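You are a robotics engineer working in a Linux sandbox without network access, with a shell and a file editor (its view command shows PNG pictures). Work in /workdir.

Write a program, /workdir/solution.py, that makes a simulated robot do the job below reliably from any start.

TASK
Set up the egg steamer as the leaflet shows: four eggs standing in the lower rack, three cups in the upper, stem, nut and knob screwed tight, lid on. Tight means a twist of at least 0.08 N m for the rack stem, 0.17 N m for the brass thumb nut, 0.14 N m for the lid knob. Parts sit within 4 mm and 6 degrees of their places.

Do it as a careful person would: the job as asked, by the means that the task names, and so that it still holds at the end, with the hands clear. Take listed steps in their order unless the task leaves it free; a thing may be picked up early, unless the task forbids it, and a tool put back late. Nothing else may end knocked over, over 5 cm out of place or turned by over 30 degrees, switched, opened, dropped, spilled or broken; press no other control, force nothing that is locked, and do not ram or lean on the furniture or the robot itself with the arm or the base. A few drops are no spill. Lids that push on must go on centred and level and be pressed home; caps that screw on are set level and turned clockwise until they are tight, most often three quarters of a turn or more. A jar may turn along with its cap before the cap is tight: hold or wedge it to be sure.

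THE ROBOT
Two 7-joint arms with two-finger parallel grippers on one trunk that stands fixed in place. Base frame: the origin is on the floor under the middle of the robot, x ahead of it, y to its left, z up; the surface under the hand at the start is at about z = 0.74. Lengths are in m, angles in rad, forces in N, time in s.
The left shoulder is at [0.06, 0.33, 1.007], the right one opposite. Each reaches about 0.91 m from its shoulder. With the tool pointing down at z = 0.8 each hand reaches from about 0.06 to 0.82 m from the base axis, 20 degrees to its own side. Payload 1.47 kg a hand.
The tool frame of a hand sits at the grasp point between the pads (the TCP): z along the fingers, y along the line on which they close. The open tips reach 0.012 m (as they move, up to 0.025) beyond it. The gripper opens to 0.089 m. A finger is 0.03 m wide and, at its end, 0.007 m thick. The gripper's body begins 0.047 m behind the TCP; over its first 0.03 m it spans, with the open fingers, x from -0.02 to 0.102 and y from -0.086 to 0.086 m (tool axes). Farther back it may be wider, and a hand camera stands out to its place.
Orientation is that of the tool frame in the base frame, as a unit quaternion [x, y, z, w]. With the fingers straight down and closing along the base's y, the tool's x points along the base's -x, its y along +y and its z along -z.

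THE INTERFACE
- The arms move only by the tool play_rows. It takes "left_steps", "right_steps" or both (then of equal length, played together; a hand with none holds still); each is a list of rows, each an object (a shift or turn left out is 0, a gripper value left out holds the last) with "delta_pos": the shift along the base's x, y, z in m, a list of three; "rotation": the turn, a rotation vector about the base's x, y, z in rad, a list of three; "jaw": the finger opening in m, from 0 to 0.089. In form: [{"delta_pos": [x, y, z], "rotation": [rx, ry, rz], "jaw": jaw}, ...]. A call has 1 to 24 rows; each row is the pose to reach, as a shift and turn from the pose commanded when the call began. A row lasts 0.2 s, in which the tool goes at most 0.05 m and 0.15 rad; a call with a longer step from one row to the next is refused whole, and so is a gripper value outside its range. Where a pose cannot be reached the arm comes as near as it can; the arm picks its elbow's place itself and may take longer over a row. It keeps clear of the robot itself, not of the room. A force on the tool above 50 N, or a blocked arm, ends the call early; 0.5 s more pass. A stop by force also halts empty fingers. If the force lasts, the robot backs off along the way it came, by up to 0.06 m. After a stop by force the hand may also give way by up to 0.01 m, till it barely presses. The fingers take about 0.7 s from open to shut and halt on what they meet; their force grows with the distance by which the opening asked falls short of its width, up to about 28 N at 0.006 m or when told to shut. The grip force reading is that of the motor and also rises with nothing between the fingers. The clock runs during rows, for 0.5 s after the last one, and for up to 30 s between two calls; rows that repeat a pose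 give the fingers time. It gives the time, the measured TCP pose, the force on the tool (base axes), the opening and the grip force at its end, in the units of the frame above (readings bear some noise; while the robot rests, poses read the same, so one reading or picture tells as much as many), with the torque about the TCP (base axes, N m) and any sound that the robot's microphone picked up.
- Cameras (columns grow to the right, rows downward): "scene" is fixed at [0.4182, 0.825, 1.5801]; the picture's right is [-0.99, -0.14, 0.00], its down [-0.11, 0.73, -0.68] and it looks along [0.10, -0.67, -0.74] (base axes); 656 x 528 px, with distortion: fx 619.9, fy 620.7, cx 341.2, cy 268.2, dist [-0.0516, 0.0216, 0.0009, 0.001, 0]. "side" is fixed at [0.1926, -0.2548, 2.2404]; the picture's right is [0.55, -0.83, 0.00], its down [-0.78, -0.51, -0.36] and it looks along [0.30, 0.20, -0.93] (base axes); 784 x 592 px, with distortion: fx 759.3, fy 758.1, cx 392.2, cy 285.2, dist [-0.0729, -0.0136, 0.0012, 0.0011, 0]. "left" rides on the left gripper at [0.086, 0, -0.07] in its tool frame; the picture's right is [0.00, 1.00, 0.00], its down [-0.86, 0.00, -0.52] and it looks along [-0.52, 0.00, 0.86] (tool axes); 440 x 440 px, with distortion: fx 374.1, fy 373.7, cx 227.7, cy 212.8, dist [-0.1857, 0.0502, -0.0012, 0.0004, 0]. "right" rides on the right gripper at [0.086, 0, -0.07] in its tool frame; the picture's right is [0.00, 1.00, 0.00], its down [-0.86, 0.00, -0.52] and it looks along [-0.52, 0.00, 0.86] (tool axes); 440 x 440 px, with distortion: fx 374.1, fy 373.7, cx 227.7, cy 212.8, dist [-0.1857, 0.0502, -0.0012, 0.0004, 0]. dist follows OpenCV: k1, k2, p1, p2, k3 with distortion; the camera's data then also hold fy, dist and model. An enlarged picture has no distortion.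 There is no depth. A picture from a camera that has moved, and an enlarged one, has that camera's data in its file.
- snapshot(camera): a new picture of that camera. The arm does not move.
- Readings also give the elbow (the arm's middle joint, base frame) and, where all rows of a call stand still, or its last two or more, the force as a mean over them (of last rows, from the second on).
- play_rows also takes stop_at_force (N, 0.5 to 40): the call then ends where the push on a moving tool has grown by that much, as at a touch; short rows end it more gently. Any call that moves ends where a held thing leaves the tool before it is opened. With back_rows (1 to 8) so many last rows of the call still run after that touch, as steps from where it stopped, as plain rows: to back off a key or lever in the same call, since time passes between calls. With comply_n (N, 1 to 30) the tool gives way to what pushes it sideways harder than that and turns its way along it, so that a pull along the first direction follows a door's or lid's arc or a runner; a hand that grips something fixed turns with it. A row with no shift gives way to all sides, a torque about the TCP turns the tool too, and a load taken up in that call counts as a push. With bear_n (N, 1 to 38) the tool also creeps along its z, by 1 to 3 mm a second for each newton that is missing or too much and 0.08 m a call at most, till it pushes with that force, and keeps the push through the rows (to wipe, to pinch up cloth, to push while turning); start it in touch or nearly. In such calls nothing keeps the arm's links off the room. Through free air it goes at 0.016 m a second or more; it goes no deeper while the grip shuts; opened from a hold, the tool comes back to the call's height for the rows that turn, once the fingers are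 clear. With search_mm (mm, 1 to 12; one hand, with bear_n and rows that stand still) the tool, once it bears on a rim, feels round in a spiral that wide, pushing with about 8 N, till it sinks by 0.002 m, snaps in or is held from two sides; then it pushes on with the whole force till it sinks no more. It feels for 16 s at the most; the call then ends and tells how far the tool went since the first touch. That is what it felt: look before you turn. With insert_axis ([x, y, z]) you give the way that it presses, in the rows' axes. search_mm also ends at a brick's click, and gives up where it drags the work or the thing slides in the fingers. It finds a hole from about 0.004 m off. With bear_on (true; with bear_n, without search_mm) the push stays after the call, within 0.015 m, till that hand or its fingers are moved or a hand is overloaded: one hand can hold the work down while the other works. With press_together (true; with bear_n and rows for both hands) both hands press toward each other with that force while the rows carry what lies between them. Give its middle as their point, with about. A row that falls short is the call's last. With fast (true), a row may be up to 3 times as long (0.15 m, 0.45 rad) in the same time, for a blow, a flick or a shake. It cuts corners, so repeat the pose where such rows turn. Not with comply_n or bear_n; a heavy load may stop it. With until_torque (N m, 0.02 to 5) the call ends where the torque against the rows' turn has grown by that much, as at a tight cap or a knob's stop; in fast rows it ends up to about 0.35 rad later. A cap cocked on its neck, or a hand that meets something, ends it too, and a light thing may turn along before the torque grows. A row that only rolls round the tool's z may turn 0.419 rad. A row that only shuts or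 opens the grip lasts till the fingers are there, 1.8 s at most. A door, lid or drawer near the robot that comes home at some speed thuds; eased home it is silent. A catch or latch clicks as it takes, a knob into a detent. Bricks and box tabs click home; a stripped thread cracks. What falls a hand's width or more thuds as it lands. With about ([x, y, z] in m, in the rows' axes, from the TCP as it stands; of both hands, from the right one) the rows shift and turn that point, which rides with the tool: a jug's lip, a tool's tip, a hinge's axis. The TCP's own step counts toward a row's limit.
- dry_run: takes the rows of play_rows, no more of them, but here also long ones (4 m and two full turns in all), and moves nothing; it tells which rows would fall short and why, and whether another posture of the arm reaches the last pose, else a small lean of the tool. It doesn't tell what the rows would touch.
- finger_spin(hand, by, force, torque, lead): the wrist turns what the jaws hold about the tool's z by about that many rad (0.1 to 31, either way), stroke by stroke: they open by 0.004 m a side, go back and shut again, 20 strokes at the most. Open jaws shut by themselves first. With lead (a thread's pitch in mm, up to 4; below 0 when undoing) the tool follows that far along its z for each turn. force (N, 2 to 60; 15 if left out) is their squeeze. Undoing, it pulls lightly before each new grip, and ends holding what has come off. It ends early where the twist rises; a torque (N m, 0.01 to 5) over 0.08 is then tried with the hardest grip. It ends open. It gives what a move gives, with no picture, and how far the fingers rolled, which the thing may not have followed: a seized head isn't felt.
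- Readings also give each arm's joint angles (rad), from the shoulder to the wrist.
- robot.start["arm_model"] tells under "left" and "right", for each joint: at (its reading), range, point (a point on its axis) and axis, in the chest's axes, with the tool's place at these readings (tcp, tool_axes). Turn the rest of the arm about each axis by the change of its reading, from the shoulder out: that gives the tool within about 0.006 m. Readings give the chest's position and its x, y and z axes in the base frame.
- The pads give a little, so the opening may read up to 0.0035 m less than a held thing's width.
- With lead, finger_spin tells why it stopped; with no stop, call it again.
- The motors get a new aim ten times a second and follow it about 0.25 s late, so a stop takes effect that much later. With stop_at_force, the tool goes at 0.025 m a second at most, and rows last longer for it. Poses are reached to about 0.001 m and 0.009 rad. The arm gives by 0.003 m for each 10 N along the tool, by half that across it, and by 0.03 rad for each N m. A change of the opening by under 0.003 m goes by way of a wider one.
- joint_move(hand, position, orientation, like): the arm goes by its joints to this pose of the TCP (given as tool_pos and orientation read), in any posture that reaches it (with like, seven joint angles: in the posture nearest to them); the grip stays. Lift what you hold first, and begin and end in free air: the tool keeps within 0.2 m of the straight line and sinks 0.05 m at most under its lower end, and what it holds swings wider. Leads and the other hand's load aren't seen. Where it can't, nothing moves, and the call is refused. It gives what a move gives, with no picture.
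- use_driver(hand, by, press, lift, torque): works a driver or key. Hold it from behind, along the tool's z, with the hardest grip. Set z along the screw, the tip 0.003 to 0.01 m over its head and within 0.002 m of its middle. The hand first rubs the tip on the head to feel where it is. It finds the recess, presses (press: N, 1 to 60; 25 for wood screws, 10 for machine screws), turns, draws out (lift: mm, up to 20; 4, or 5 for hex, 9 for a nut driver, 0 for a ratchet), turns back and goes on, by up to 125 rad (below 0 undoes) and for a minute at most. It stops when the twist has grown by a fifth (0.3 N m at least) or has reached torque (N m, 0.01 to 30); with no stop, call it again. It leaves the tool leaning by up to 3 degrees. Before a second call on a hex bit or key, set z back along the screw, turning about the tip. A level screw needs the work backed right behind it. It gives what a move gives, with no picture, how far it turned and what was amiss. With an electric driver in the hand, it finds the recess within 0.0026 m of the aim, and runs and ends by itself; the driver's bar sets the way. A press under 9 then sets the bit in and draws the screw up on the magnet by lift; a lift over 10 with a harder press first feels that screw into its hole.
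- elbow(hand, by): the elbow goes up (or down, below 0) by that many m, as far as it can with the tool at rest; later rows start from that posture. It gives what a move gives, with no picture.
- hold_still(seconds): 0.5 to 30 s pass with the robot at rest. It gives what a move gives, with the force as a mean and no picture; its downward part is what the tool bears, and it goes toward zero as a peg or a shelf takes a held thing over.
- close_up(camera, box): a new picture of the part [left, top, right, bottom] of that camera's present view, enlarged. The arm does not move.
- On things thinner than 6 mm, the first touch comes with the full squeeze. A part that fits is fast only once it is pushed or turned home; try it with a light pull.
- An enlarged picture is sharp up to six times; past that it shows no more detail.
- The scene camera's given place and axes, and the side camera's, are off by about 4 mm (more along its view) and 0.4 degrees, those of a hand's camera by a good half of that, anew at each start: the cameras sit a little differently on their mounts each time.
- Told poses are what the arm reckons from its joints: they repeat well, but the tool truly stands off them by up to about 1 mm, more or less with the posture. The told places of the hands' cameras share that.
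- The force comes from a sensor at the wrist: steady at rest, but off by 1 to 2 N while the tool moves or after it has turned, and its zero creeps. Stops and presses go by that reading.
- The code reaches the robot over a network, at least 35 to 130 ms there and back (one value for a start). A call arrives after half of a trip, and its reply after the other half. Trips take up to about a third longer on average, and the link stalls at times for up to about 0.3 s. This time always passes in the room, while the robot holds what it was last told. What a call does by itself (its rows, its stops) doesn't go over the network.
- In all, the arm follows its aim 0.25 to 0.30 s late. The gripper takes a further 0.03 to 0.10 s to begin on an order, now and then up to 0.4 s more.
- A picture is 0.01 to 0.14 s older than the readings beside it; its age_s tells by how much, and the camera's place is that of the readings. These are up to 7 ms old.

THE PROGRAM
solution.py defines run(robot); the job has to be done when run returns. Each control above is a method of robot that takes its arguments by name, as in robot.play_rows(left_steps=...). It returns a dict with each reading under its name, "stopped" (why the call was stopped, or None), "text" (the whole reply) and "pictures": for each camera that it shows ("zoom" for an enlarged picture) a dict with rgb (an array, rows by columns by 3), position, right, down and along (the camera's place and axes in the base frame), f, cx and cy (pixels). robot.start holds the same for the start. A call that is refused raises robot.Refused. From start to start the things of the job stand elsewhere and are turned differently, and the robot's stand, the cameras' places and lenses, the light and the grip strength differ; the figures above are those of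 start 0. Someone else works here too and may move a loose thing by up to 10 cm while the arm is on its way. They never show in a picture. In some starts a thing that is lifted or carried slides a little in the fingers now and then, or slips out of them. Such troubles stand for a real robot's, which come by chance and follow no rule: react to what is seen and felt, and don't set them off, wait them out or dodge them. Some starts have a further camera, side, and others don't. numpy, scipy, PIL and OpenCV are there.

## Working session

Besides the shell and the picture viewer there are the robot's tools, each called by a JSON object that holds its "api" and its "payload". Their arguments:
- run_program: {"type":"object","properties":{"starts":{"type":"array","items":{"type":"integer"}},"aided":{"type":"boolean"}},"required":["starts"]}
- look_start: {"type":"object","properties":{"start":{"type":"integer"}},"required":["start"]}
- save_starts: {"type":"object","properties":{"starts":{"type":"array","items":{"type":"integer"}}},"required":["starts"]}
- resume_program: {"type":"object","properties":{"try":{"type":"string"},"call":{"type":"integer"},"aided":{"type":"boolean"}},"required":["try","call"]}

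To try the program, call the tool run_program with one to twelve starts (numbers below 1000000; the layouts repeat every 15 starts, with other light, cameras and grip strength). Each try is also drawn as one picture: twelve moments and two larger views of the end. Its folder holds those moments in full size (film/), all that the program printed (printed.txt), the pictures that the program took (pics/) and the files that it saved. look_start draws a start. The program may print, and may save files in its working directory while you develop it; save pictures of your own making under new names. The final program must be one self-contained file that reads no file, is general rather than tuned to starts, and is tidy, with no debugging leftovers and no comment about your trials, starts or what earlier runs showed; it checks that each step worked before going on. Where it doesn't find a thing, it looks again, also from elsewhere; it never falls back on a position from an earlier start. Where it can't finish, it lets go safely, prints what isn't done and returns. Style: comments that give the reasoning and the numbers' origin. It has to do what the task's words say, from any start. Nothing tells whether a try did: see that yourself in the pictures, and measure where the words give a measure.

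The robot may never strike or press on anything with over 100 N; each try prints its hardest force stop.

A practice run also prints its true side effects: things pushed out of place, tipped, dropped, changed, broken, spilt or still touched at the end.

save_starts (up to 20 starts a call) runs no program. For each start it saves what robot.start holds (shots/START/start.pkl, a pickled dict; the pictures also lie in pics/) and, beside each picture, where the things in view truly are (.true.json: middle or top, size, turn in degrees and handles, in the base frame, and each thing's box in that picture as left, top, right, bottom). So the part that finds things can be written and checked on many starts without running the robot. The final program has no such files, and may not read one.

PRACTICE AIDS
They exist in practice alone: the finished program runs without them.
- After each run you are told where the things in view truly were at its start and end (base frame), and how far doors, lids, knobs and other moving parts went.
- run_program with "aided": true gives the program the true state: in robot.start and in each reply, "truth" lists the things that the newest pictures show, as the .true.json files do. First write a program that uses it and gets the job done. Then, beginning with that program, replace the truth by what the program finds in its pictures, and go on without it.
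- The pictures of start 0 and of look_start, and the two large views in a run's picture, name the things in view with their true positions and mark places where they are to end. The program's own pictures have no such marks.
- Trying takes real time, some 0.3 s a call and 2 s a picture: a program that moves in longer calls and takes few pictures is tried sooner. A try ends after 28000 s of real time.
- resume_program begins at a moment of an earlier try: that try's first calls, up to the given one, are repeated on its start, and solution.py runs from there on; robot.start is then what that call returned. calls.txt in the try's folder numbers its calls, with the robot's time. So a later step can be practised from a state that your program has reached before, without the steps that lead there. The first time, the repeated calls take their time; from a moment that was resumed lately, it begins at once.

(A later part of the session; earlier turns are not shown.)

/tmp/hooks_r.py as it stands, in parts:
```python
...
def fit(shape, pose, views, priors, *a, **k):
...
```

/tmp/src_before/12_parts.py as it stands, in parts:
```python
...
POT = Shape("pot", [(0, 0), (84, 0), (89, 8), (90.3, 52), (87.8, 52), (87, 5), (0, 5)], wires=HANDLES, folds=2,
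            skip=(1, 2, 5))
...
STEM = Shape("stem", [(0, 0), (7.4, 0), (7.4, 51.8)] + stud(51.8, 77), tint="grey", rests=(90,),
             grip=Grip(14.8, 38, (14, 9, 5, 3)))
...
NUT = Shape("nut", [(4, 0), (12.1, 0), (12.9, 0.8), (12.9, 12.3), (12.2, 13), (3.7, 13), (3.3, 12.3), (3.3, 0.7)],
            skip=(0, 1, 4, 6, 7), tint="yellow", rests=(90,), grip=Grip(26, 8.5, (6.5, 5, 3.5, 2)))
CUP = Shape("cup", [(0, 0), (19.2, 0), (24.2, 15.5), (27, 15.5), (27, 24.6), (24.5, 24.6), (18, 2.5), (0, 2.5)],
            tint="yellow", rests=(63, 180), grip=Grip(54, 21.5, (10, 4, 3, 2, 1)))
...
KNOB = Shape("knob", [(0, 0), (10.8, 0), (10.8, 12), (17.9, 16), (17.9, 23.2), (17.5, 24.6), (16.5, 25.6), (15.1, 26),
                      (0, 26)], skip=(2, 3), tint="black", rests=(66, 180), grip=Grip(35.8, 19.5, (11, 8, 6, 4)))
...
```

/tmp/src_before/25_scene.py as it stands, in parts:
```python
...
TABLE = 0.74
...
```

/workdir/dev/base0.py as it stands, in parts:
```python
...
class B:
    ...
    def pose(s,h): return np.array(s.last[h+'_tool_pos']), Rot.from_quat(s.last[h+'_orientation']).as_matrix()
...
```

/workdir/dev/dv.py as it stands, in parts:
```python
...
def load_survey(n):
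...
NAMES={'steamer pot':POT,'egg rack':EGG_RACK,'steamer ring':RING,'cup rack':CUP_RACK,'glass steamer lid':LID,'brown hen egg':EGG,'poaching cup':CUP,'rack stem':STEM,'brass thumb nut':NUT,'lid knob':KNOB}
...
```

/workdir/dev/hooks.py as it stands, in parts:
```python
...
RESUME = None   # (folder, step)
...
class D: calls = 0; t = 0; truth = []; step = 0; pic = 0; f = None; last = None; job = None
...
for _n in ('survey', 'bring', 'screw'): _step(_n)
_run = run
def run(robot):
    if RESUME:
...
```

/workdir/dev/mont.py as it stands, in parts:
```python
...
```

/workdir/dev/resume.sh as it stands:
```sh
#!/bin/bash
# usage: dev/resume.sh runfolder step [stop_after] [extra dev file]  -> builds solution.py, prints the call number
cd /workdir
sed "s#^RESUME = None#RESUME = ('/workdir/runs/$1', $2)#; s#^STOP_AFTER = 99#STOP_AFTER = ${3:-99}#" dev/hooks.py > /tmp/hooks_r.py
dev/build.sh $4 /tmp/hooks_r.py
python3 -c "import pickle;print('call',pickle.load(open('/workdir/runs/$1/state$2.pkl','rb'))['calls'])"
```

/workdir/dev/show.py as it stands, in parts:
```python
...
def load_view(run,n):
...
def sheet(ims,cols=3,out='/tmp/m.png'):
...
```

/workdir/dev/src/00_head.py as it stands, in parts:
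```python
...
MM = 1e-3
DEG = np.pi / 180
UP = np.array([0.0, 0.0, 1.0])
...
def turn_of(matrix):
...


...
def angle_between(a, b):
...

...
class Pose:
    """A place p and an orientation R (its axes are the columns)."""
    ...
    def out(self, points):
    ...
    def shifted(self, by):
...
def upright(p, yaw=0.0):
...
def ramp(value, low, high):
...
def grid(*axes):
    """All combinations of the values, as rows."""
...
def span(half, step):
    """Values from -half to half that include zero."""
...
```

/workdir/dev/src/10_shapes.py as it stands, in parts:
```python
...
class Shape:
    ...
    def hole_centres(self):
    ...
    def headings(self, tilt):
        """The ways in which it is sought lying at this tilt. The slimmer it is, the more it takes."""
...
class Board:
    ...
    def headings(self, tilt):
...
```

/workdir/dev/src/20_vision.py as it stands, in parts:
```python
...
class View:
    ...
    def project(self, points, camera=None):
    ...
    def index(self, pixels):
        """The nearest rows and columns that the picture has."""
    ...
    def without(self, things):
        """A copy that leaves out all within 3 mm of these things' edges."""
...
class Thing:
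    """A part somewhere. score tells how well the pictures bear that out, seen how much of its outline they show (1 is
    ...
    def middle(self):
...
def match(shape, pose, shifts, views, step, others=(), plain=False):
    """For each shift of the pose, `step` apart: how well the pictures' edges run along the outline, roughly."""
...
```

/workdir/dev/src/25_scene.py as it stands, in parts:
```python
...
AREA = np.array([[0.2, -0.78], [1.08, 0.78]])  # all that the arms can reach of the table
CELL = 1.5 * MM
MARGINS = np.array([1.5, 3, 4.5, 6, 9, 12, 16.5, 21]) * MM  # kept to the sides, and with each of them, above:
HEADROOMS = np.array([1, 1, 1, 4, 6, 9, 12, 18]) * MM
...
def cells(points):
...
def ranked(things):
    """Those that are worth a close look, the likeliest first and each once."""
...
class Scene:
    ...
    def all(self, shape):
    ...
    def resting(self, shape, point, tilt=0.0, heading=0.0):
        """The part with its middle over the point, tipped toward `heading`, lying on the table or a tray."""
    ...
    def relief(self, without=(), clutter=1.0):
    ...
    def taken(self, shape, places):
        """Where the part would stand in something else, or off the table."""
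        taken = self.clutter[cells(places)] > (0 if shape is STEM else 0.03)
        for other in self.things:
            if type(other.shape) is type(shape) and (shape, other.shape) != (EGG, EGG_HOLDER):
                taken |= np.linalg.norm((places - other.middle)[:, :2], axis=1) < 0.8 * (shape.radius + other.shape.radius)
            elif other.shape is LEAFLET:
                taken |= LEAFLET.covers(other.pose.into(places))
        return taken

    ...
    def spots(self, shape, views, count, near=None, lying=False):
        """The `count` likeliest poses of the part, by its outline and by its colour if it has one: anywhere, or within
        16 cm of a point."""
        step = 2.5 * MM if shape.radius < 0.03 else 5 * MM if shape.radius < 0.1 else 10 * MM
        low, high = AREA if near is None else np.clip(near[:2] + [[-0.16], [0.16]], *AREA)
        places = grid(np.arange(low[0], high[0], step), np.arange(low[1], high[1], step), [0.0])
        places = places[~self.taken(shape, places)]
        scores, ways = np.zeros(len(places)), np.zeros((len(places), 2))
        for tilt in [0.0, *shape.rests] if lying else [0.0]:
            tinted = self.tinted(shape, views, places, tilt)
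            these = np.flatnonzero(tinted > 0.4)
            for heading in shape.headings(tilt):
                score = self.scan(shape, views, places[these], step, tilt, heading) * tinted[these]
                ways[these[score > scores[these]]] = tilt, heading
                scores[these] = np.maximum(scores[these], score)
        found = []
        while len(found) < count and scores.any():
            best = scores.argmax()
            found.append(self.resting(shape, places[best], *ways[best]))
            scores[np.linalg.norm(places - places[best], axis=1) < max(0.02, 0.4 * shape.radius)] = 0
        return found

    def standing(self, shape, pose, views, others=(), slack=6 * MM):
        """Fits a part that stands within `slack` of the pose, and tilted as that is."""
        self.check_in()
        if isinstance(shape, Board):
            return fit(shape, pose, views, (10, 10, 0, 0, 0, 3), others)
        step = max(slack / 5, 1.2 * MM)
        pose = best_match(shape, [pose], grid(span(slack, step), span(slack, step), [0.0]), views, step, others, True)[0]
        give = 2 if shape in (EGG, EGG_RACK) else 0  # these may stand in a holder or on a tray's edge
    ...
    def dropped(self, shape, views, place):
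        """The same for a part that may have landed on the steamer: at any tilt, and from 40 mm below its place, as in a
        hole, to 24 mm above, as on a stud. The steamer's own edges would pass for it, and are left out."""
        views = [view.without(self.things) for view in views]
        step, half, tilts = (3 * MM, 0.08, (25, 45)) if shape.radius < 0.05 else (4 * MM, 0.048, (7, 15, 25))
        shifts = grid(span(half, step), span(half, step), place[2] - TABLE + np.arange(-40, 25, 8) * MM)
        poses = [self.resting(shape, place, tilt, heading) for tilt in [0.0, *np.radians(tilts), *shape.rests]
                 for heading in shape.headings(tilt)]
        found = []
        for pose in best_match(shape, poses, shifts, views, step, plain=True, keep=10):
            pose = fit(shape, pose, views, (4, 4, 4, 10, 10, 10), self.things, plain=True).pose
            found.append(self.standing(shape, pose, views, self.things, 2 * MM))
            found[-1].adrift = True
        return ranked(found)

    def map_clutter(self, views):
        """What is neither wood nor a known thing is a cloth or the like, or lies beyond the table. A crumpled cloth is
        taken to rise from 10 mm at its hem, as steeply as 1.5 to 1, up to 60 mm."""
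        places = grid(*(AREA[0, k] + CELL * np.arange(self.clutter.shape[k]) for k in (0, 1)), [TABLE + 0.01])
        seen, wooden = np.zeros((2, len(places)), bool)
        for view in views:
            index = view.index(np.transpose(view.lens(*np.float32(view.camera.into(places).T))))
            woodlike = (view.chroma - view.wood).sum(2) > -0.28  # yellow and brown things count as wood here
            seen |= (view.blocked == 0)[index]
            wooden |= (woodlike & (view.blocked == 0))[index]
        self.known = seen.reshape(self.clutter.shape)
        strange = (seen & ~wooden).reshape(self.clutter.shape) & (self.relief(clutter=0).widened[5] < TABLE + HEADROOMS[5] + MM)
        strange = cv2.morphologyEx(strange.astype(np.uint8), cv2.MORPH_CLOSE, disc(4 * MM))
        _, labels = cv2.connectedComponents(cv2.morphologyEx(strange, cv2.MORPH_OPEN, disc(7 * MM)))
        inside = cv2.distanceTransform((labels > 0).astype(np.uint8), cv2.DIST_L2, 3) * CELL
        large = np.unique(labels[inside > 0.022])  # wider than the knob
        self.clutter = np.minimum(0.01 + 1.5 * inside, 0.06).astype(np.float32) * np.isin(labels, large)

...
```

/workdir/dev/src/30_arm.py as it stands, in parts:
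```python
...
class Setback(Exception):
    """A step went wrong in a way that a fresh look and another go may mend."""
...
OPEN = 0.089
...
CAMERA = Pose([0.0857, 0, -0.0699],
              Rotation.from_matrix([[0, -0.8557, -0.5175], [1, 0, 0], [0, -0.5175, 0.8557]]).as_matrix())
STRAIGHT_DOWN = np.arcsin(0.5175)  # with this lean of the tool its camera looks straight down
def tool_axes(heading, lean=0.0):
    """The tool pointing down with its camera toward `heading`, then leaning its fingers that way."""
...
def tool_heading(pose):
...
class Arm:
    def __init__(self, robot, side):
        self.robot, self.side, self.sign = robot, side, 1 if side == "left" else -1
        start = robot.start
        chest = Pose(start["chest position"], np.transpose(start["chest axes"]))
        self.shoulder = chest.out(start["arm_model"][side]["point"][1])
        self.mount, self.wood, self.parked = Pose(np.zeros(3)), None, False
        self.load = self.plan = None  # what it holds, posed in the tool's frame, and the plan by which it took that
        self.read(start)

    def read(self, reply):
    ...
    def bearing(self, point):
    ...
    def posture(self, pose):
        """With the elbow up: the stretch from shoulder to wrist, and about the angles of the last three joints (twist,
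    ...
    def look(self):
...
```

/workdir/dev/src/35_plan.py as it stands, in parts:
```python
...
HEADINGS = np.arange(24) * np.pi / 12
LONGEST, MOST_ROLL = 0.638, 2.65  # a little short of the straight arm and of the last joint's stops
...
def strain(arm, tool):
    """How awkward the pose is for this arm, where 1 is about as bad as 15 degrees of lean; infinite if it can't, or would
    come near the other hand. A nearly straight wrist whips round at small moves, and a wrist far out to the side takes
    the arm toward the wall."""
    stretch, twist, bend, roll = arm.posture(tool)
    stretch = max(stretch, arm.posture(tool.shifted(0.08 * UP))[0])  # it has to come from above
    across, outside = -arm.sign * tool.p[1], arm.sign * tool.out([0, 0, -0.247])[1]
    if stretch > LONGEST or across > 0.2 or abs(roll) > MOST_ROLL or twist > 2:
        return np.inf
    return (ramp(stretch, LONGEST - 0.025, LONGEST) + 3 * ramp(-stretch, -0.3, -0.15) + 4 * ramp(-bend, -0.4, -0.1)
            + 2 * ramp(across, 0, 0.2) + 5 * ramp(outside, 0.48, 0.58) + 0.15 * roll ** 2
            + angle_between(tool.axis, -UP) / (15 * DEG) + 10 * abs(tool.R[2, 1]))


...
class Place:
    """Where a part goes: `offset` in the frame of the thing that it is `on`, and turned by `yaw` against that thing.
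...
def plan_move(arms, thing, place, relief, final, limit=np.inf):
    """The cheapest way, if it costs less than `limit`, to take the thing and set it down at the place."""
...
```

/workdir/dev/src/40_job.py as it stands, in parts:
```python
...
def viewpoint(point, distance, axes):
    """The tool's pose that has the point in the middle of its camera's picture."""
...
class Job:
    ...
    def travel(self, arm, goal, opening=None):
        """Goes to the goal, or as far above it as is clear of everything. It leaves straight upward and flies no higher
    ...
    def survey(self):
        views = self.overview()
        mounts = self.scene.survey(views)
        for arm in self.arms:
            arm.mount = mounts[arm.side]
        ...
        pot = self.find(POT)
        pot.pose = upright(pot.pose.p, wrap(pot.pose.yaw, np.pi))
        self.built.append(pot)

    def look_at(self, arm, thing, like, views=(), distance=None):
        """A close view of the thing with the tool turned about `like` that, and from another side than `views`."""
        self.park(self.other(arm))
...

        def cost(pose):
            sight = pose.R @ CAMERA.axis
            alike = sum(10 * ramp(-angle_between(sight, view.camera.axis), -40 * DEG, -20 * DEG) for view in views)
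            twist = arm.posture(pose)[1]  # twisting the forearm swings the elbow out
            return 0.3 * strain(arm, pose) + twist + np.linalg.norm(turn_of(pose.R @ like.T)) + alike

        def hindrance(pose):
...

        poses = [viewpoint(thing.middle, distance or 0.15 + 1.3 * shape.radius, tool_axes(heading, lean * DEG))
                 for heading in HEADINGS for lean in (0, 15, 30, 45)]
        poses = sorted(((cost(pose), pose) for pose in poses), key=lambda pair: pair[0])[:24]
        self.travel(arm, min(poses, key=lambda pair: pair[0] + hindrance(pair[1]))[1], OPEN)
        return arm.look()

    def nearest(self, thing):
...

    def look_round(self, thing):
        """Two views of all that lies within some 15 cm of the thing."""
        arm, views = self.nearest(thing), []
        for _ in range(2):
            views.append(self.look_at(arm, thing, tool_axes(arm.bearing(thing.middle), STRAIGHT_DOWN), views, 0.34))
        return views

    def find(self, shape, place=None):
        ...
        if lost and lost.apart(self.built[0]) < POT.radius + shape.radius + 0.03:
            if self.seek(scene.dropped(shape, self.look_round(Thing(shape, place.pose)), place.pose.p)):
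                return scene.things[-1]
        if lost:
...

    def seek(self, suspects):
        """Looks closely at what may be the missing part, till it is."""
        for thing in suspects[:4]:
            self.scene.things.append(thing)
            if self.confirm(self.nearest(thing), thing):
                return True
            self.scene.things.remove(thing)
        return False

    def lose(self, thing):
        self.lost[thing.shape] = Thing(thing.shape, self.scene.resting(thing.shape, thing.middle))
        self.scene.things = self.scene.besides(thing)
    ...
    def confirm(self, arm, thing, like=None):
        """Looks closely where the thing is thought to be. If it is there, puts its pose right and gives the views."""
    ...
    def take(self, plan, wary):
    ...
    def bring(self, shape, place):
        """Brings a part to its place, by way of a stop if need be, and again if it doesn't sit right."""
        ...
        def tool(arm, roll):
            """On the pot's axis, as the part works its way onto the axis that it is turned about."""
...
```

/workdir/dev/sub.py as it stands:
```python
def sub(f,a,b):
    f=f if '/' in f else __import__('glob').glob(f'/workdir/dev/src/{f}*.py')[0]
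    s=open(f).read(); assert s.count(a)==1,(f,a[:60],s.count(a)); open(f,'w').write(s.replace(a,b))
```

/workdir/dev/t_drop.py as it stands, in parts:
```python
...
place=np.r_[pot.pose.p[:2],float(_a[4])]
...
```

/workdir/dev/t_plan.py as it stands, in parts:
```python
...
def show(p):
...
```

{"api": "resume_program", "payload": {"try": "runs/026_start27", "call": 401, "aided": true}}

```text
start 27: the program ran to its end; ended at 797 s after 2 calls; force stops 0; side effects: none; picture: runs/027_start27/film.png
truly, at the start (base frame, m): steamer pot middle [0.65, 0.03, 0.766], turned -90.0 degrees; egg rack middle [0.576, 0.378, 0.769], turned -90.0 degrees; steamer ring middle [0.718, -0.187, 0.783], turned -90.0 degrees; cup rack middle [0.724, 0.242, 0.752], turned -90.0 degrees; glass steamer lid middle [0.583, -0.312, 0.765], turned -90.0 degrees; brown hen egg middle [0.429, 0.264, 0.768], turned 140.0 degrees; brown hen egg middle [0.456, 0.099, 0.768], turned 173.0 degrees; brown hen egg middle [0.561, 0.236, 0.768], turned 177.0 degrees; brown hen egg middle [0.447, 0.02, 0.768], turned 52.0 degrees; poaching cup middle [0.918, 0.355, 0.752], turned 106.0 degrees; poaching cup middle [0.741, 0.386, 0.756], turned 37.0 degrees; poaching cup middle [0.407, -0.159, 0.752], turned 125.0 degrees; rack stem middle [0.775, -0.355, 0.782], turned -90.0 degrees; brass thumb nut middle [0.766, -0.449, 0.746], turned -19.0 degrees; lid knob middle [0.873, -0.463, 0.753], turned -89.0 degrees; grey lid tray middle [0.65, -0.25, 0.747], turned -90.0 degrees
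truly, at the end (base frame, m): steamer pot middle [0.65, 0.03, 0.766], turned -90.0 degrees; egg rack middle [0.65, 0.031, 0.77], turned -92.0 degrees; steamer ring middle [0.649, 0.03, 0.825], turned -90.0 degrees; cup rack middle [0.65, 0.031, 0.845], turned -90.0 degrees; glass steamer lid middle [0.583, -0.312, 0.765], turned -90.0 degrees; brown hen egg middle [0.613, -0.004, 0.778], turned 16.0 degrees; brown hen egg middle [0.616, 0.068, 0.778], turned -40.0 degrees; brown hen egg middle [0.685, -0.007, 0.778], turned 172.0 degrees; poaching cup middle [0.918, 0.355, 0.752], turned 106.0 degrees; poaching cup middle [0.626, 0.073, 0.837], turned -22.0 degrees; poaching cup middle [0.7, 0.032, 0.837], turned -176.0 degrees; rack stem middle [0.65, 0.031, 0.824], turned -62.0 degrees; brass thumb nut middle [0.65, 0.031, 0.86], turned 64.0 degrees; lid knob middle [0.873, -0.463, 0.753], turned -89.0 degrees; steamer leaflet middle [0.93, 0.03, 0.873], turned -90.0 degrees; grey lid tray middle [0.65, -0.25, 0.747], turned -90.0 degrees
ution.py", line 1958, in g
    if name == 'bring': D.k += 1; self.built[D.k].place = a[1]; return self.built[D.k]
                                  ~~~~~~~~~~^^^^^
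IndexError: list index out of range
```

```bash
cd /workdir; python3 - <<'E'
import sys; sys.path.insert(0,'/workdir/dev')
from sub import sub
sub('dev/hooks.py','''_run = run
''','''_fill = Job.fill
def _fill2(self, rack, shape, depth):
    if not (RESUME and D.step + rack.shape.holes[0] < RESUME[1]): return _fill(self, rack, shape, depth)
    for hole in rack.shape.hole_centres(): self.bring(shape, Place(rack, hole - UP * depth))
Job.fill = _fill2
_run = run
''')
E
dev/resume.sh 026_start27 15 99 dev/t_x.py
```

```text
1984 solution.py
call 401
```

{"api": "resume_program", "payload": {"try": "runs/026_start27", "call": 401, "aided": true}}

```text
start 27: the program ran to its end; ended at 810 s after 9 calls; force stops 0; side effects: none; picture: runs/028_start27/film.png
truly, at the start (base frame, m): steamer pot middle [0.65, 0.03, 0.766], turned -90.0 degrees; egg rack middle [0.576, 0.378, 0.769], turned -90.0 degrees; steamer ring middle [0.718, -0.187, 0.783], turned -90.0 degrees; cup rack middle [0.724, 0.242, 0.752], turned -90.0 degrees; glass steamer lid middle [0.583, -0.312, 0.765], turned -90.0 degrees; brown hen egg middle [0.429, 0.264, 0.768], turned 140.0 degrees; brown hen egg middle [0.456, 0.099, 0.768], turned 173.0 degrees; brown hen egg middle [0.561, 0.236, 0.768], turned 177.0 degrees; brown hen egg middle [0.447, 0.02, 0.768], turned 52.0 degrees; poaching cup middle [0.918, 0.355, 0.752], turned 106.0 degrees; poaching cup middle [0.741, 0.386, 0.756], turned 37.0 degrees; poaching cup middle [0.407, -0.159, 0.752], turned 125.0 degrees; rack stem middle [0.775, -0.355, 0.782], turned -90.0 degrees; brass thumb nut middle [0.766, -0.449, 0.746], turned -19.0 degrees; lid knob middle [0.873, -0.463, 0.753], turned -89.0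 degrees; grey lid tray middle [0.65, -0.25, 0.747], turned -90.0 degrees
truly, at the end (base frame, m): steamer pot middle [0.65, 0.03, 0.766], turned -90.0 degrees; steamer ring middle [0.649, 0.03, 0.825], turned -90.0 degrees; cup rack middle [0.65, 0.031, 0.845], turned -90.0 degrees; glass steamer lid middle [0.583, -0.312, 0.765], turned -90.0 degrees; poaching cup middle [0.874, 0.387, 0.752], turned 103.0 degrees; poaching cup middle [0.626, 0.073, 0.837], turned -22.0 degrees; poaching cup middle [0.7, 0.032, 0.837], turned -176.0 degrees; brass thumb nut middle [0.65, 0.031, 0.86], turned 64.0 degrees; lid knob middle [0.873, -0.463, 0.753], turned -89.0 degrees; grey egg tray middle [0.65, 0.31, 0.748], turned -90.0 degrees; grey lid tray middle [0.65, -0.25, 0.747], turned -90.0 degrees; blue napkin middle [0.715, 0.605, 0.762], its own corners [[0.705, 0.651, 0.741], [0.614, 0.633, 0.767], [0.66, 0.567, 0.741], [0.795, 0.615, 0.771]], 25% lying open; steamer leaflet middle [0.93, 0.03, 0.873], turned -90.0 degrees; striped cloth middle [0.702, -0.545, 0.763], its own corners [[0.692, -0.491, 0.749], [0.614, -0.526, 0.741], [0.706, -0.596, 0.741], [0.812, -0.494, 0.741]], 22% lying open
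```

```bash
cd /workdir; cat runs/028_start27/dev.log | cut -c1-220
```

```text
[401 0s] STEP 15 bring cup
[403 800s]   examine [1] cup s0.74 at [918.  355.5 752.3] tilt 0.0/0 ERR [-0.   0.5  0.3]
[403 800s]   plan l c8.9 h-15 l45 > h60 l45 off0 d10.0 gaps10,10 to [460.  80. 740.]
[403 800s]   want [909.8 357.7 770. ] 637.6197483599643
[405 805s]   last look [2] s0.73 seen 1.00 [-0.2 -0.4]
[407 807s]   before clasp [910.2 357.5 770.3] [-0.1  1.4  0.1  0.7  0.5  0.3 -0.8] [[0.879, 0.391, 0.753]]
[409 810s] SETBACK the fingers missed the cup
[410 810s]   after clasp [910.1 357.4 770. ] 0.0739 [[0.874, 0.387, 0.752]]
[410 810s] DONE
```

```bash
cd /workdir; for n in 21 28 16; do echo "== $n"; sed -n '/DROP/,$p' runs/026_start$n/dev.log | grep -v "settle\|set_down" | cut -c1-170 | head -19 | grep -v "NOT THERE" | head -11; done; sed -n '/DROP TEST cup back/,$p' runs/026_start24/dev.log | cut -c1-200 | head -8; grep -h "dropped" runs/026_start{22,18,20,24,30,15}/dev.log | cut -c1-200
```

```text
== 21
[61 118s] SETBACK DROP TEST stem back 46
[65 125s]   dropped [21] [551.1 -50.4 760.8] t90 s0.38/0.6; [570.4 -11.2 761.3] t90 s0.30/0.3;
[78 157s]   suspects [27] [ 575.  -166.4] t89 s0.34/1.2; [ 752.2 -183.7] t89 s0.31/0.9; [ 535.4 -179.2] t91 s0.29/1.4;
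[86 178s]   examine [30, 31] stem s0.48 at [ 741.8 -188.3  751.3] tilt 83.2
[86 178s]   found stem s0.48 at [ 741.8 -188.3  751.3] tilt 83.2
[91 203s]   examine [32, 33] stem s0.43 at [ 730.1 -187.9  749.3] tilt 82.7
[91 203s] SETBACK no hold for the stem
[97 233s] SETBACK the stem isn't where it was
[101 244s]   suspects [37]
[129 300s]   suspects [49] [ 632.2 -652.7] t90 s0.31/1.6; [ 656.4 -785.9] t90 s0.28/1.0; [ 745.9 -748.9] t91 s0.26/1.0;
[136 322s]   stopped: stopped in row 7 (right hand): the arm was blocked; the commanded pose is now the measured one
== 28
[60 123s] SETBACK DROP TEST stem back 21
[65 139s]   dropped [21] [570.6  68.2 768.4] t90 s0.30/0.7;
[73 164s]   suspects [25] [608.9 -91. ] t90 s0.35/1.4; [749.9 147.3] t90 s0.28/1.2;
[113 262s]   suspects [41] [755.2 692. ] t0 s0.41/1.0; [581.9 676.3] t90 s0.30/1.7;
[117 276s]   examine [42, 43] stem s0.40 at [699.7 744.9 747.4] tilt 88.6
[117 276s]   found stem s0.40 at [699.7 744.9 747.4] tilt 88.6
[123 299s] SETBACK the stem isn't where it was
[127 304s]   suspects [47] [804.4 579. ] t90 s0.44/1.8; [676.7 597.2] t90 s0.41/2.0;
[164 383s]   suspects [63] [757.3 706.3] t0 s0.40/1.0; [ 704.1 -681.3] t89 s0.31/1.0; [ 760.6 -685. ] t90 s0.29/1.0; [704.6 747.9] t90 s0.26/1.0;
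[172 403s]   stopped: stopped in row 7 (right hand): the force on the tool passed its limit at 52 N (the readings are from after the stop); the commanded pose is now the 
[172 403s] SETBACK stopped in row 7 (right hand): the force on the tool passed its limit at 52 N (the readings are from after the stop); the commanded pose is now the mea
== 16
[61 119s] SETBACK DROP TEST stem back 31
[65 126s]   dropped [21] [718.9 -15.6 774.7] t93 s0.38/0.7; [578.1 -46.4 785.5] t47 s0.28/1.3;
[78 159s]   suspects [27] [ 839.1 -256.2] t89 s0.46/1.3;
[109 228s]   suspects [41] [1045.7 -630.6] t90 s0.40/2.0; [ 636.8 -670.4] t90 s0.34/1.4; [ 742.1 -749. ] t91 s0.26/1.0;
[113 240s] SETBACK the right arm falls short
[113 240s]     [[-0.3, -0.18, 0.1, 2.19, 0.5, 1.12, 1.49], [-0.24, 1.13, -0.11, 0.39, 0.31, 1.78, 0.91]] t: 239.0
left_tool_pos: [0.4996, 0.3299, 1.0]
left_orientation: [0.559, 0.801, -0.125, 0.175]
left_force: [0.6, -0.1, 0.3]
left_ft_torque: [0.04, 0.08, -0.03]
left_gripper_width: 0.0887
[407 830s] SETBACK DROP TEST cup back 13
[407 830s]   set_down w0.0
[411 837s]   dropped [82] [623.1 -69.1 827.6] t54 s0.52/0.4;
[415 850s]   examine ('NOT THERE', 84) cup s0.52 at [623.1 -69.1 827.6] tilt 53.7/51 ERR [ -0.9  -1.1 -17.4]
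[419 858s]   suspects [86]
[419 858s]   found cup s0.75 at [707.  379.8 756.3] tilt 0.0/0 ERR [ 1.  -0.2  0.3]
[422 869s]   examine [87] cup rack s0.73 at [648.8 -18.7 843.8] tilt 0.2/0 ERR [-0.2  0.3 -1.2] dyaw -0.2
[424 873s]   examine [88] cup s0.72 at [705.3 379.7 756.3] tilt 0.0/0 ERR [-0.7 -0.3  0.3]
[321 628s]   dropped [71] [641.    0.1 844.2] t7 s0.73/1.5;
[469 918s]   dropped [87] [635.5  -3.1 857.8] t15 s0.78/1.4;
[549 1085s]   dropped [109] [613.7   0.3 885.5] t0 s0.81/1.5;
[606 1192s]   dropped [124]
[417 802s]   dropped [77] [646.3 -51.  852.5] t14 s0.74/1.5;
[525 993s]   dropped [107]
[226 448s]   dropped [55] [657.3 -61.8 828.4] t3 s0.78/1.1;
[269 541s]   dropped [67] [655.4 -61.  845.8] t1 s0.85/1.3;
[478 950s]   dropped [91] [ 628.9 -107.8  846.2] t52 s0.55/0.9;
[598 1186s]   dropped [123]
[256 523s]   dropped [64] [651.2 -20.2 844. ] t2 s0.87/1.3;
[411 837s]   dropped [82] [623.1 -69.1 827.6] t54 s0.52/0.4;
[219 453s]   dropped [52] [650.4  24.  827.8] t8 s0.72/1.4;
[287 577s]   dropped [71]
[279 550s]   dropped [68]
```

```bash
cd /workdir; cat > /tmp/v1.py <<'E'
__name__='x'; exec(open('/workdir/dev/show.py').read())
ims=[]
for run,ks in (('41',(20,21)),('19',(23,24)),('16',(20,21)),('24',(81,82))):
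    for k in ks:
        v=load_view('026_start'+run,k); S=Scene(lambda:None); S.things=v.things
        sh=CUP if run=='24' else STEM; pot=S.all(POT)[0]
        c=np.r_[pot.pose.p[:2],0.84 if run=='24' else 0.79]
        m=v.without(S.things); u=v.project(c)
        a=cv2.getRectSubPix(v.rgb[:,:,::-1],(240,240),tuple(map(float,u))); b=cv2.getRectSubPix(m.blocked*255,(240,240),tuple(map(float,u)))
        a=cv2.resize(a,(360,360),interpolation=cv2.INTER_CUBIC); b=cv2.resize(b,(360,360))>128
        a[b]=(a[b]*0.6+np.array([100,0,0])*0.9).clip(0,255); ims.append(a)
sheet(ims,4)
E
python3 /tmp/v1.py
```

```text
(no output)
```

View /tmp/m.png

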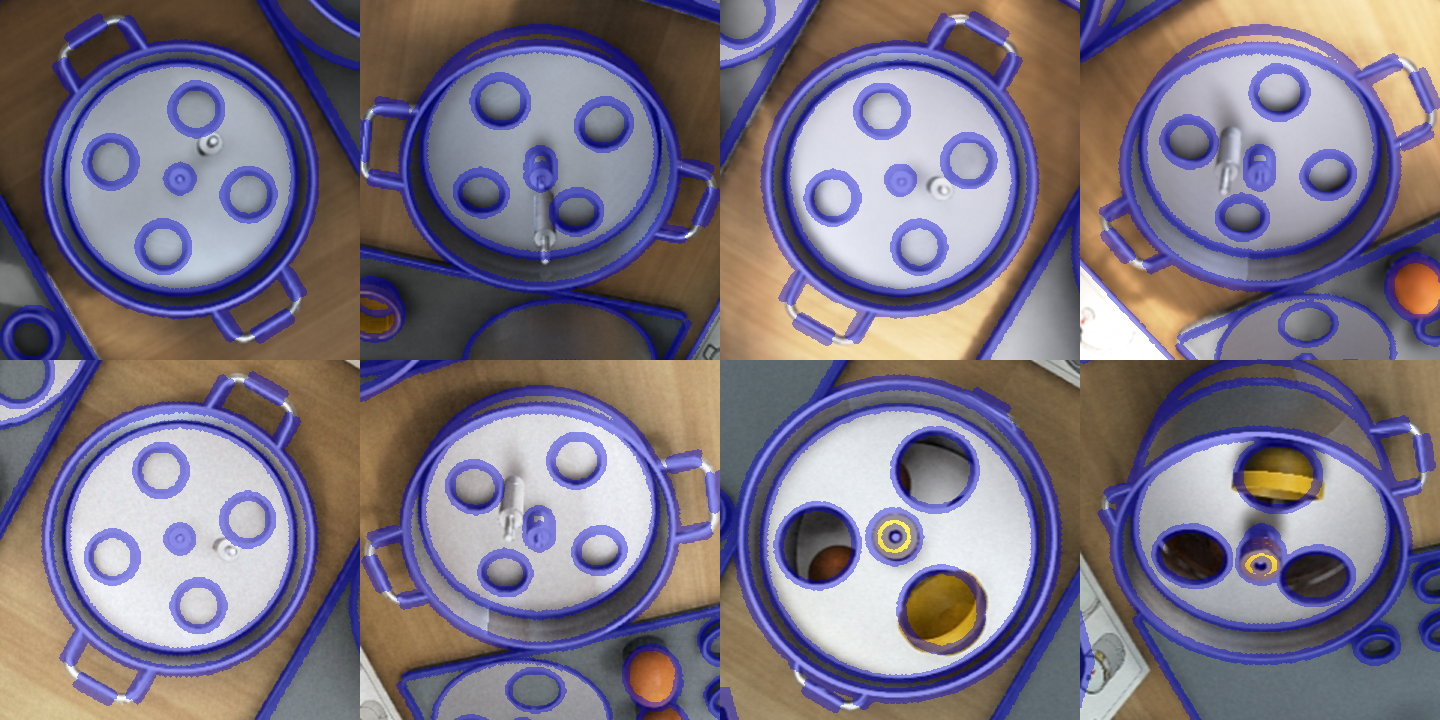

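```bash
cd /workdir; cat > /tmp/v2.py <<'E'
__name__='x'; exec(open('/workdir/dev/show.py').read())
for run,ks in (('41',(20,21)),('19',(23,24)),('16',(20,21)),('21',(20,21)),('28',(20,21))):
    V=[load_view('026_start'+run,k) for k in ks]; S=Scene(lambda:None); S.things=V[1].things; pot=S.all(POT)[0]
    t=[t for t in V[1].d['truth'] if t['name']=='rack stem'][0]
    M=[v.without(S.things) for v in V]
    pose=upright(np.array(t['centre'])-UP*STEM.height/2)
    sh=grid(span(.08,.003),span(.08,.003),np.arange(-40,25,8)*MM)
    p0=upright(np.r_[pot.pose.p[:2],0.7855]); sc=match(STEM,p0,sh,M,.003,plain=True); k=sc.argmax()
    f=fit(STEM,pose,M,(4,4,4,10,10,10),S.things)
    print(run,t['centre'],t['tilt'],'best upright',(p0.p+sh[k]+STEM.middle).round(3),sc[k].round(2),'at truth',match(STEM,pose,np.zeros((1,3)),M,.003,plain=True).round(2),'fit',f.score.round(2),round(f.seen,2),(f.middle-t['centre'])*1e3,np.degrees(f.pose.tilt).round())
E
python3 /tmp/v2.py
```

```text
41 [0.654, -0.001, 0.798] 0 best upright [0.65 0.03 0.79] 0.17 at truth [0.15] fit 0.59 1.62 [-0.35  0.81  0.7 ] 0.0
19 [0.659, -0.044, 0.798] 0 best upright [ 0.66 -0.04  0.8 ] 0.18 at truth [0.2] fit 0.59 1.92 [-0.2  -0.72  1.37] 0.0
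16 [0.66, -0.1, 0.798] 0 best upright [ 0.66 -0.1   0.79] 0.13 at truth [0.15] fit 0.63 1.79 [ 0.08 -0.26  1.02] 0.0
21 [0.649, -0.112, 0.798] 0 best upright [ 0.56 -0.09  0.82] 0.17 at truth [0.15] fit 0.59 1.53 [ 0.1  -0.21  1.08] 0.0
28 [0.651, 0.013, 0.798] 0 best upright [0.65 0.01 0.8 ] 0.19 at truth [0.18] fit 0.6 1.78 [ 0.27 -1.81  0.69] 3.0
```

```bash
cd /workdir; grep -h "examine \[.*stem.*ERR" runs/02[2-6]*/dev.log | awk '{s=""; t=""; for(i=1;i<=NF;i++){if($i~/^s0/)s=$i; if($i=="tilt")t=$(i+1)}; split(t,a,"/"); print (a[2]>45?"lying":"up"), s}' | sort | uniq -c | awk '{printf "%s:%s(%s) ",$2,$3,$1}'; echo; grep -h "found\|suspects" runs/02[2-4]*/dev.log | cut -c1-150 | grep -B1 found | head -40
```

```text
lying:s0.46(1) lying:s0.50(1) up:s0.42(1) up:s0.43(2) up:s0.44(2) up:s0.49(2) up:s0.51(2) up:s0.52(1) up:s0.53(1) up:s0.56(4) up:s0.57(2) up:s0.58(1) up:s0.59(2) up:s0.60(4) up:s0.61(5) up:s0.62(7) up:s0.63(2) up:s0.64(8) up:s0.65(5) up:s0.66(3) up:s0.67(3) up:s0.68(2) up:s0.69(6) up:s0.70(5) up:s0.71(4) up:s0.72(4) up:s0.73(2) up:s0.74(2) up:s0.76(1) 
[51 110s]   found stem s0.59 at [ 768.4 -399.4  782.5] tilt 0.0/0 ERR [-0.6  0.6  0.5]
[67 135s]   found stem s0.50 at [ 608.3 -252.8  751.4] tilt 84.3
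[63 123s]   found stem s0.47 at [ 602.8 -124.6  747.2] tilt 91.8
[51 108s]   found stem s0.81 at [ 774.7 -404.7  782.5] tilt 0.0/0 ERR [-0.3  0.3  0.5]
--
[386 806s]   suspects [70] [ 561.9 -225. ] t0 s0.80/2.0;
[388 812s]   found cup s0.79 at [ 561.5 -224.6  756.3] tilt 0.0/0 ERR [-0.5  0.4  0.3]
--
[392 774s]   suspects [73] [ 592.5 -267.5] t0 s0.80/2.0;
[394 779s]   found cup s0.78 at [ 592.5 -268.1  756.3] tilt 0.0/0 ERR [-0.5 -0.1  0.3]
[173 375s]   suspects [39]
[173 375s]   found egg s0.72 at [560.9 235.  768.6] tilt 46.8/55 ERR [-0.1 -1.   0.6]
```

```bash
cd /workdir; for f in runs/02[46]*/dev.log; do py=$(grep -m1 "examine.*pot" $f | sed 's/.*at \[ *//' | awk '{print $2}'); m=$(grep ELBOW $f | sed 's/.*ELBOW \[ *//; s/\]//' | sort -k2 -n | head -1); n=$(grep -c ELBOW $f); [ -n "$m" ] && echo "$f pot_y $py n=$n min $m | $(grep -A3 -m1 ELBOW $f | grep -v 'ELBOW\|settle' | head -1 | cut -c1-70)"; done
```

```text
runs/024_start23/dev.log pot_y 30.2 n=1 min 239.9 -505.9 1164.8 | [47 104s]   examine [18, 19] stem s0.51 at [ 774.9 -354.   782.5] tilt
runs/026_start15/dev.log pot_y 29.6 n=1 min 241.2 -506.1 1164.  | [50 103s]   examine [18, 19] stem s0.56 at [ 774.7 -353.1  782.5] tilt
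runs/026_start20/dev.log pot_y -59.5 n=1 min 235.1 -497.  1181.1 | [316 634s]   hold [81] moved [0.6 0.3 0.6] turned [ 0. -0.  0.] at [ 4
runs/026_start21/dev.log pot_y -67.7 n=7 min 211.  -502.  1197.9 | [136 322s] SETBACK stopped in row 7 (right hand): the arm was blocked;
runs/026_start30/dev.log pot_y 30.7 n=1 min -42.  -484.3 1241.  | [356 689s]   suspects [103] [412.3 -81.5] t90 s0.27/2.6;
```

```bash
cd /workdir; cat > /tmp/v3.py <<'E'
__name__='x'; exec(open('/workdir/dev/show.py').read())
def d(a,p): return f"p{p.p.round(2)} h{np.degrees(tool_heading(p)):.0f} l{np.degrees(angle_between(p.axis,-UP)):.0f} post{np.round(a.posture(p),2)} strain {strain(a,p):.1f}"
for k in (18,19):
    v=load_view('026_start15',k); print(k,d(v.arm,v.tool))
v0=load_view('026_start15',18); a=v.arm; th=[t for t in v.things if t.shape is STEM][0]
L=[]
for h in HEADINGS:
  for lean in (0,15,30,45):
    p=viewpoint(th.middle,0.16,tool_axes(h,lean*DEG)); ang=angle_between(p.R@CAMERA.axis,v0.camera.axis)
    if ang>35*DEG and np.isfinite(strain(a,p)): L.append((0.3*strain(a,p)+a.posture(p)[1]+np.linalg.norm(turn_of(p.R@v0.tool.R.T))+10*ramp(-ang,-40*DEG,-20*DEG),d(a,p),round(np.degrees(ang))))
for l in sorted(L)[:8]: print(round(l[0],2),*l[1:])
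E
python3 /tmp/v3.py
```

```text
18 p[ 0.75 -0.35  0.85] h0 l15 post[0.56 0.02 0.72 0.05] strain 1.0
19 p[ 0.73 -0.38  0.83] h30 l45 post[0.47 1.66 0.49 2.23] strain 3.8
```

```bash
cd /workdir; cat > /tmp/e5.py <<'E'
import sys; sys.path.insert(0,'/workdir/dev')
from sub import sub
sub('30','''        self.mount, self.wood, self.parked = Pose(np.zeros(3)), None, False
''','''        self.mount, self.wood, self.parked = Pose(np.zeros(3)), None, False
        self.middle = 0.0  # the y of the table's middle
''')
sub('35','''    come near the other hand. A nearly straight wrist whips round at small moves, and a wrist far out to the side takes
    the arm toward the wall."""''','''    come near the other hand or the wall. A nearly straight wrist whips round at small moves."""''')
sub('35','''    across, outside = -arm.sign * tool.p[1], arm.sign * tool.out([0, 0, -0.247])[1]
    if stretch > LONGEST or across > 0.2 or abs(roll) > MOST_ROLL or twist > 2:
        return np.inf
''','''    across = -arm.sign * tool.p[1]
    outside, *ends = arm.sign * (tool.out([[0, 0, -0.247], [0, 0, 0], CAMERA.p])[:, 1] - arm.middle)
    if stretch > LONGEST or across > 0.2 or abs(roll) > MOST_ROLL or twist > 2 or max(outside + 0.07, *ends) > HALF_WIDTH:
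        return np.inf
''')
sub('35','5 * ramp(outside, 0.48, 0.58)','5 * ramp(outside, 0.46, 0.56)')
sub('25','''CELL = 1.5 * MM
''','''HALF_WIDTH = 0.62  # the wall stands 0.70 m to the side of the pot, and a rail runs 0.07 m before it at the wrist's height
CELL = 1.5 * MM
''')
sub('25','''        """Where the part would stand in something else, or off the table."""
        taken = self.clutter[cells(places)] > (0 if shape is STEM else 0.03)
        for other in self.things:
''','''        """Where the part would stand in something else, or off the table, or beyond all reach."""
        taken = (self.clutter[cells(places)] > (0 if shape is STEM else 0.03)) | (places[:, 0] > 1.0)
        for other in self.things:
            if other.shape is POT:
                taken |= np.abs(places[:, 1] - other.middle[1]) > HALF_WIDTH
''')
s=open('/workdir/dev/src/25_scene.py').read()
a=s.index('        poses = [self.resting(shape, place, tilt, heading) for tilt in [0.0'); b=s.index('    def map_clutter')
s=s[:a]+'''        found = []
        for tilt in 0.0, *np.radians(tilts), *shape.rests:
            poses = [self.resting(shape, place, tilt, heading) for heading in shape.headings(tilt)]
            scores = np.array([match(shape, pose, shifts, views, step, plain=True) for pose in poses])
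            for _ in range(5):
                k, best = np.unravel_index(scores.argmax(), scores.shape)
                scores[:, np.linalg.norm(shifts - shifts[best], axis=1) < 0.012] = -1
                pose = fit(shape, poses[k].shifted(shifts[best]), views, (4, 4, 4, 10, 10, 10), self.things, plain=True).pose
                found.append(self.standing(shape, pose, views, self.things, 2 * MM))
        for thing in found:
            thing.score, thing.adrift = thing.score * min(thing.seen, 1), True
        return ranked(found)

'''+s[b:]
open('/workdir/dev/src/25_scene.py','w').write(s)
sub('25','''        shifts = grid(span(half, step), span(half, step), place[2] - TABLE + np.arange(-40, 25, 8) * MM)
''','''        shifts = grid(span(half, step), span(half, step), place[2] - TABLE + np.arange(-40, 25, 8) * MM)
        shifts = shifts[np.linalg.norm(shifts[:, :2], axis=1) <= half]
''')
sub('40','''        self.built.append(pot)
''','''        self.built.append(pot)
        for arm in self.arms:
            arm.middle = pot.middle[1]
''')
sub('40','''            sight = pose.R @ CAMERA.axis
            alike = sum(10 * ramp(-angle_between(sight, view.camera.axis), -40 * DEG, -20 * DEG) for view in views)
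            twist = arm.posture(pose)[1]  # twisting the forearm swings the elbow out
            return 0.3 * strain(arm, pose) + twist + np.linalg.norm(turn_of(pose.R @ like.T)) + alike
''','''            angles = [angle_between(pose.R @ CAMERA.axis, view.camera.axis) / DEG for view in views]
            alike = np.interp(angles, [15, 29, 45], [11, 1.5, 0]).sum()
            twist = np.interp(arm.posture(pose)[1], [0, 0.9, 2], [0, 0.9, 7])  # twisting the forearm swings the elbow out
            return 0.3 * strain(arm, pose) + twist + np.linalg.norm(turn_of(pose.R @ like.T)) + alike
''')
sub('40','''        poses = [viewpoint(thing.middle, distance or 0.15 + 1.3 * shape.radius, tool_axes(heading, lean * DEG))
                 for heading in HEADINGS for lean in (0, 15, 30, 45)]
        poses = sorted(((cost(pose), pose) for pose in poses), key=lambda pair: pair[0])[:24]
        self.travel(arm, min(poses, key=lambda pair: pair[0] + hindrance(pair[1]))[1], OPEN)
        return arm.look()
''','''        options = []
        for heading, lean, farther in itertools.product(HEADINGS, (0, 15, 30, 45), (0, 0.07)):
            pose = viewpoint(thing.middle, (distance or 0.15 + 1.3 * shape.radius) + farther, tool_axes(heading, lean * DEG))
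            options.append((cost(pose) + farther / 0.015, pose))
        options = sorted((option for option in options if np.isfinite(option[0])), key=lambda option: option[0])[:24]
        if not options:
            raise Setback(f"no way to look at the {shape.name}")
        self.travel(arm, min(options, key=lambda option: option[0] + hindrance(option[1]))[1], OPEN)
        return arm.look()
''')
sub('40','''    def look_round(self, thing):
        """Two views of all that lies within some 15 cm of the thing."""
        arm, views = self.nearest(thing), []
        for _ in range(2):
            views.append(self.look_at(arm, thing, tool_axes(arm.bearing(thing.middle), STRAIGHT_DOWN), views, 0.34))
''','''    def look_round(self, thing, distance=0.34):
        """Two views of all that lies round the thing, out to nearly half that distance."""
        arm, views = self.nearest(thing), []
        for _ in range(2):
            views.append(self.look_at(arm, thing, tool_axes(arm.bearing(thing.middle), STRAIGHT_DOWN), views, distance))
''')
sub('40','''            if self.seek(scene.dropped(shape, self.look_round(Thing(shape, place.pose)), place.pose.p)):
''','''            views = self.look_round(Thing(shape, place.pose), 0.22 + shape.radius)
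            if self.seek(scene.dropped(shape, views, place.pose.p)):
''')
sub('40','''            self.scene.things.append(thing)
            if self.confirm(self.nearest(thing), thing):
                return True
            self.scene.things.remove(thing)
''','''            self.scene.things.append(thing)
            try:
                if self.confirm(self.nearest(thing), thing):
                    return True
            except Setback as setback:
                print("Looking on:", setback)
            self.scene.things.remove(thing)
''')
E
python3 /tmp/e5.py; for a in "41 20 21" "19 23 24" "16 20 21" "21 20 21" "28 20 21"; do python3 dev/t_drop.py 026_start$a stem 0.7855 | head -4 | tr '\n' '|' | cut -c1-230; echo; done; python3 dev/t_drop.py 026_start24 81 82 cup 0.8245 | head -5;  python3 dev/t_drop.py 026_start20 90 91 cup 0.8245 | head -5; python3 dev/t_drop.py 024_start33 90 91 lid 0.858
```

```text
8.3s 200 MB|truth [([0.654, -0.001, 0.798], 0)]|[653.5   0.2 797.9] t1 s0.61 seen 1.57 unmasked 0.59|[565.5  38.  786.5] t48 s0.30 seen 1.11 unmasked 0.25|

8.7s 199 MB|truth [([0.659, -0.044, 0.798], 0)]|[658.9 -44.6 799.3] t1 s0.56 seen 1.87 unmasked 0.58|[571.8  -2.9 775.5] t85 s0.35 seen 1.06 unmasked 0.28|

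8.0s 198 MB|truth [([0.66, -0.1, 0.798], 0)]|[660.8 -98.1 791.9] t3 s0.50 seen 1.39 unmasked 0.5|[578.5 -45.3 785.7] t46 s0.30 seen 1.24 unmasked 0.27|

8.0s 199 MB|truth [([0.649, -0.112, 0.798], 0)]|[ 648.7 -113.7  784.7] t2 s0.46 seen 1.02 unmasked 0.46|[556.3 -61.3 792.4] t42 s0.33 seen 1.06 unmasked 0.25|

8.7s 196 MB|truth [([0.651, 0.013, 0.798], 0)]|[651.3  11.3 799.1] t3 s0.58 seen 1.78 unmasked 0.55|[584.6  68.  823.8] t26 s0.26 seen 1.27 unmasked 0.22|

4.6s 241 MB
truth [([0.706, 0.38, 0.756], 0), ([0.898, 0.313, 0.752], 0), ([0.624, -0.068, 0.845], 51)]
[624.5 -67.6 843.9] t52 s0.53 seen 0.89 unmasked 0.6
4.8s 206 MB
truth [([0.706, 0.33, 0.756], 0), ([0.789, 0.345, 0.756], 0), ([0.629, -0.109, 0.845], 52)]
[ 628.9 -107.6  846.4] t51 s0.50 seen 0.89 unmasked 0.6
2.9s 131 MB
truth [([0.611, -0.021, 0.883], 9)]
[610.9 -20.7 882.8] t9 s0.78 seen 1.21 unmasked 0.78
```

```bash
cd /workdir; cat > /tmp/r1.py <<'E'
exec(open('/workdir/dev/dv.py').read())
arms,V,T=load_survey(27); arms=list(arms.values())
S=Scene(lambda:None)
stop=Place(Thing(None,Pose([0.46,0.2,TABLE])),np.zeros(3)); rel=S.relief()
for sh in (CUP,NUT,KNOB):
    for L in (0.638,0.646):
        LONGEST=L; lo,hi=0.88,0.97
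        for _ in range(5):
            x=(lo+hi)/2; th=Thing(sh,S.resting(sh,np.array([x,0.33,0])))
            p=plan_move(arms[:1],th,stop,rel,False)
            if p: lo=x; best=p
            else: hi=x
        print(sh.name,L,round(lo,3),'lean',np.degrees(angle_between(best.take.axis,-UP)).round(),best.cost.round(1))
for n in range(16,31):
    T=load_survey(n)[2]
    print(n,[(t['name'].split()[-1],round(float(np.hypot(t['centre'][0]-0.06,abs(t['centre'][1])-0.33))+0.06,3)) for t in T if t['name'] in NAMES and np.hypot(t['centre'][0]-0.06,abs(t['centre'][1])-0.33)>0.8],end='; ')
E
python3 /tmp/r1.py
```

```text
cup 0.638 0.925 lean 45.0 16.8
cup 0.646 0.933 lean 45.0 16.1
nut 0.638 0.908 lean 37.0 10.2
nut 0.646 0.917 lean 37.0 10.1
knob 0.638 0.922 lean 45.0 13.3
knob 0.646 0.931 lean 45.0 12.6
16 [('knob', 0.926)]; 17 [('cup', 0.932)]; 18 [('cup', 0.906), ('nut', 0.888)]; 19 [('nut', 0.872)]; 20 [('nut', 0.915)]; 21 [('nut', 0.884)]; 22 [('nut', 0.881), ('knob', 0.928)]; 23 [('cup', 0.926), ('nut', 0.889)]; 24 [('cup', 0.898), ('nut', 0.88)]; 25 []; 26 [('cup', 0.929), ('knob', 0.896)]; 27 [('cup', 0.918), ('knob', 0.884)]; 28 [('cup', 0.92), ('knob', 0.885)]; 29 []; 30 [('cup', 0.878), ('knob', 0.89)]; 
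```

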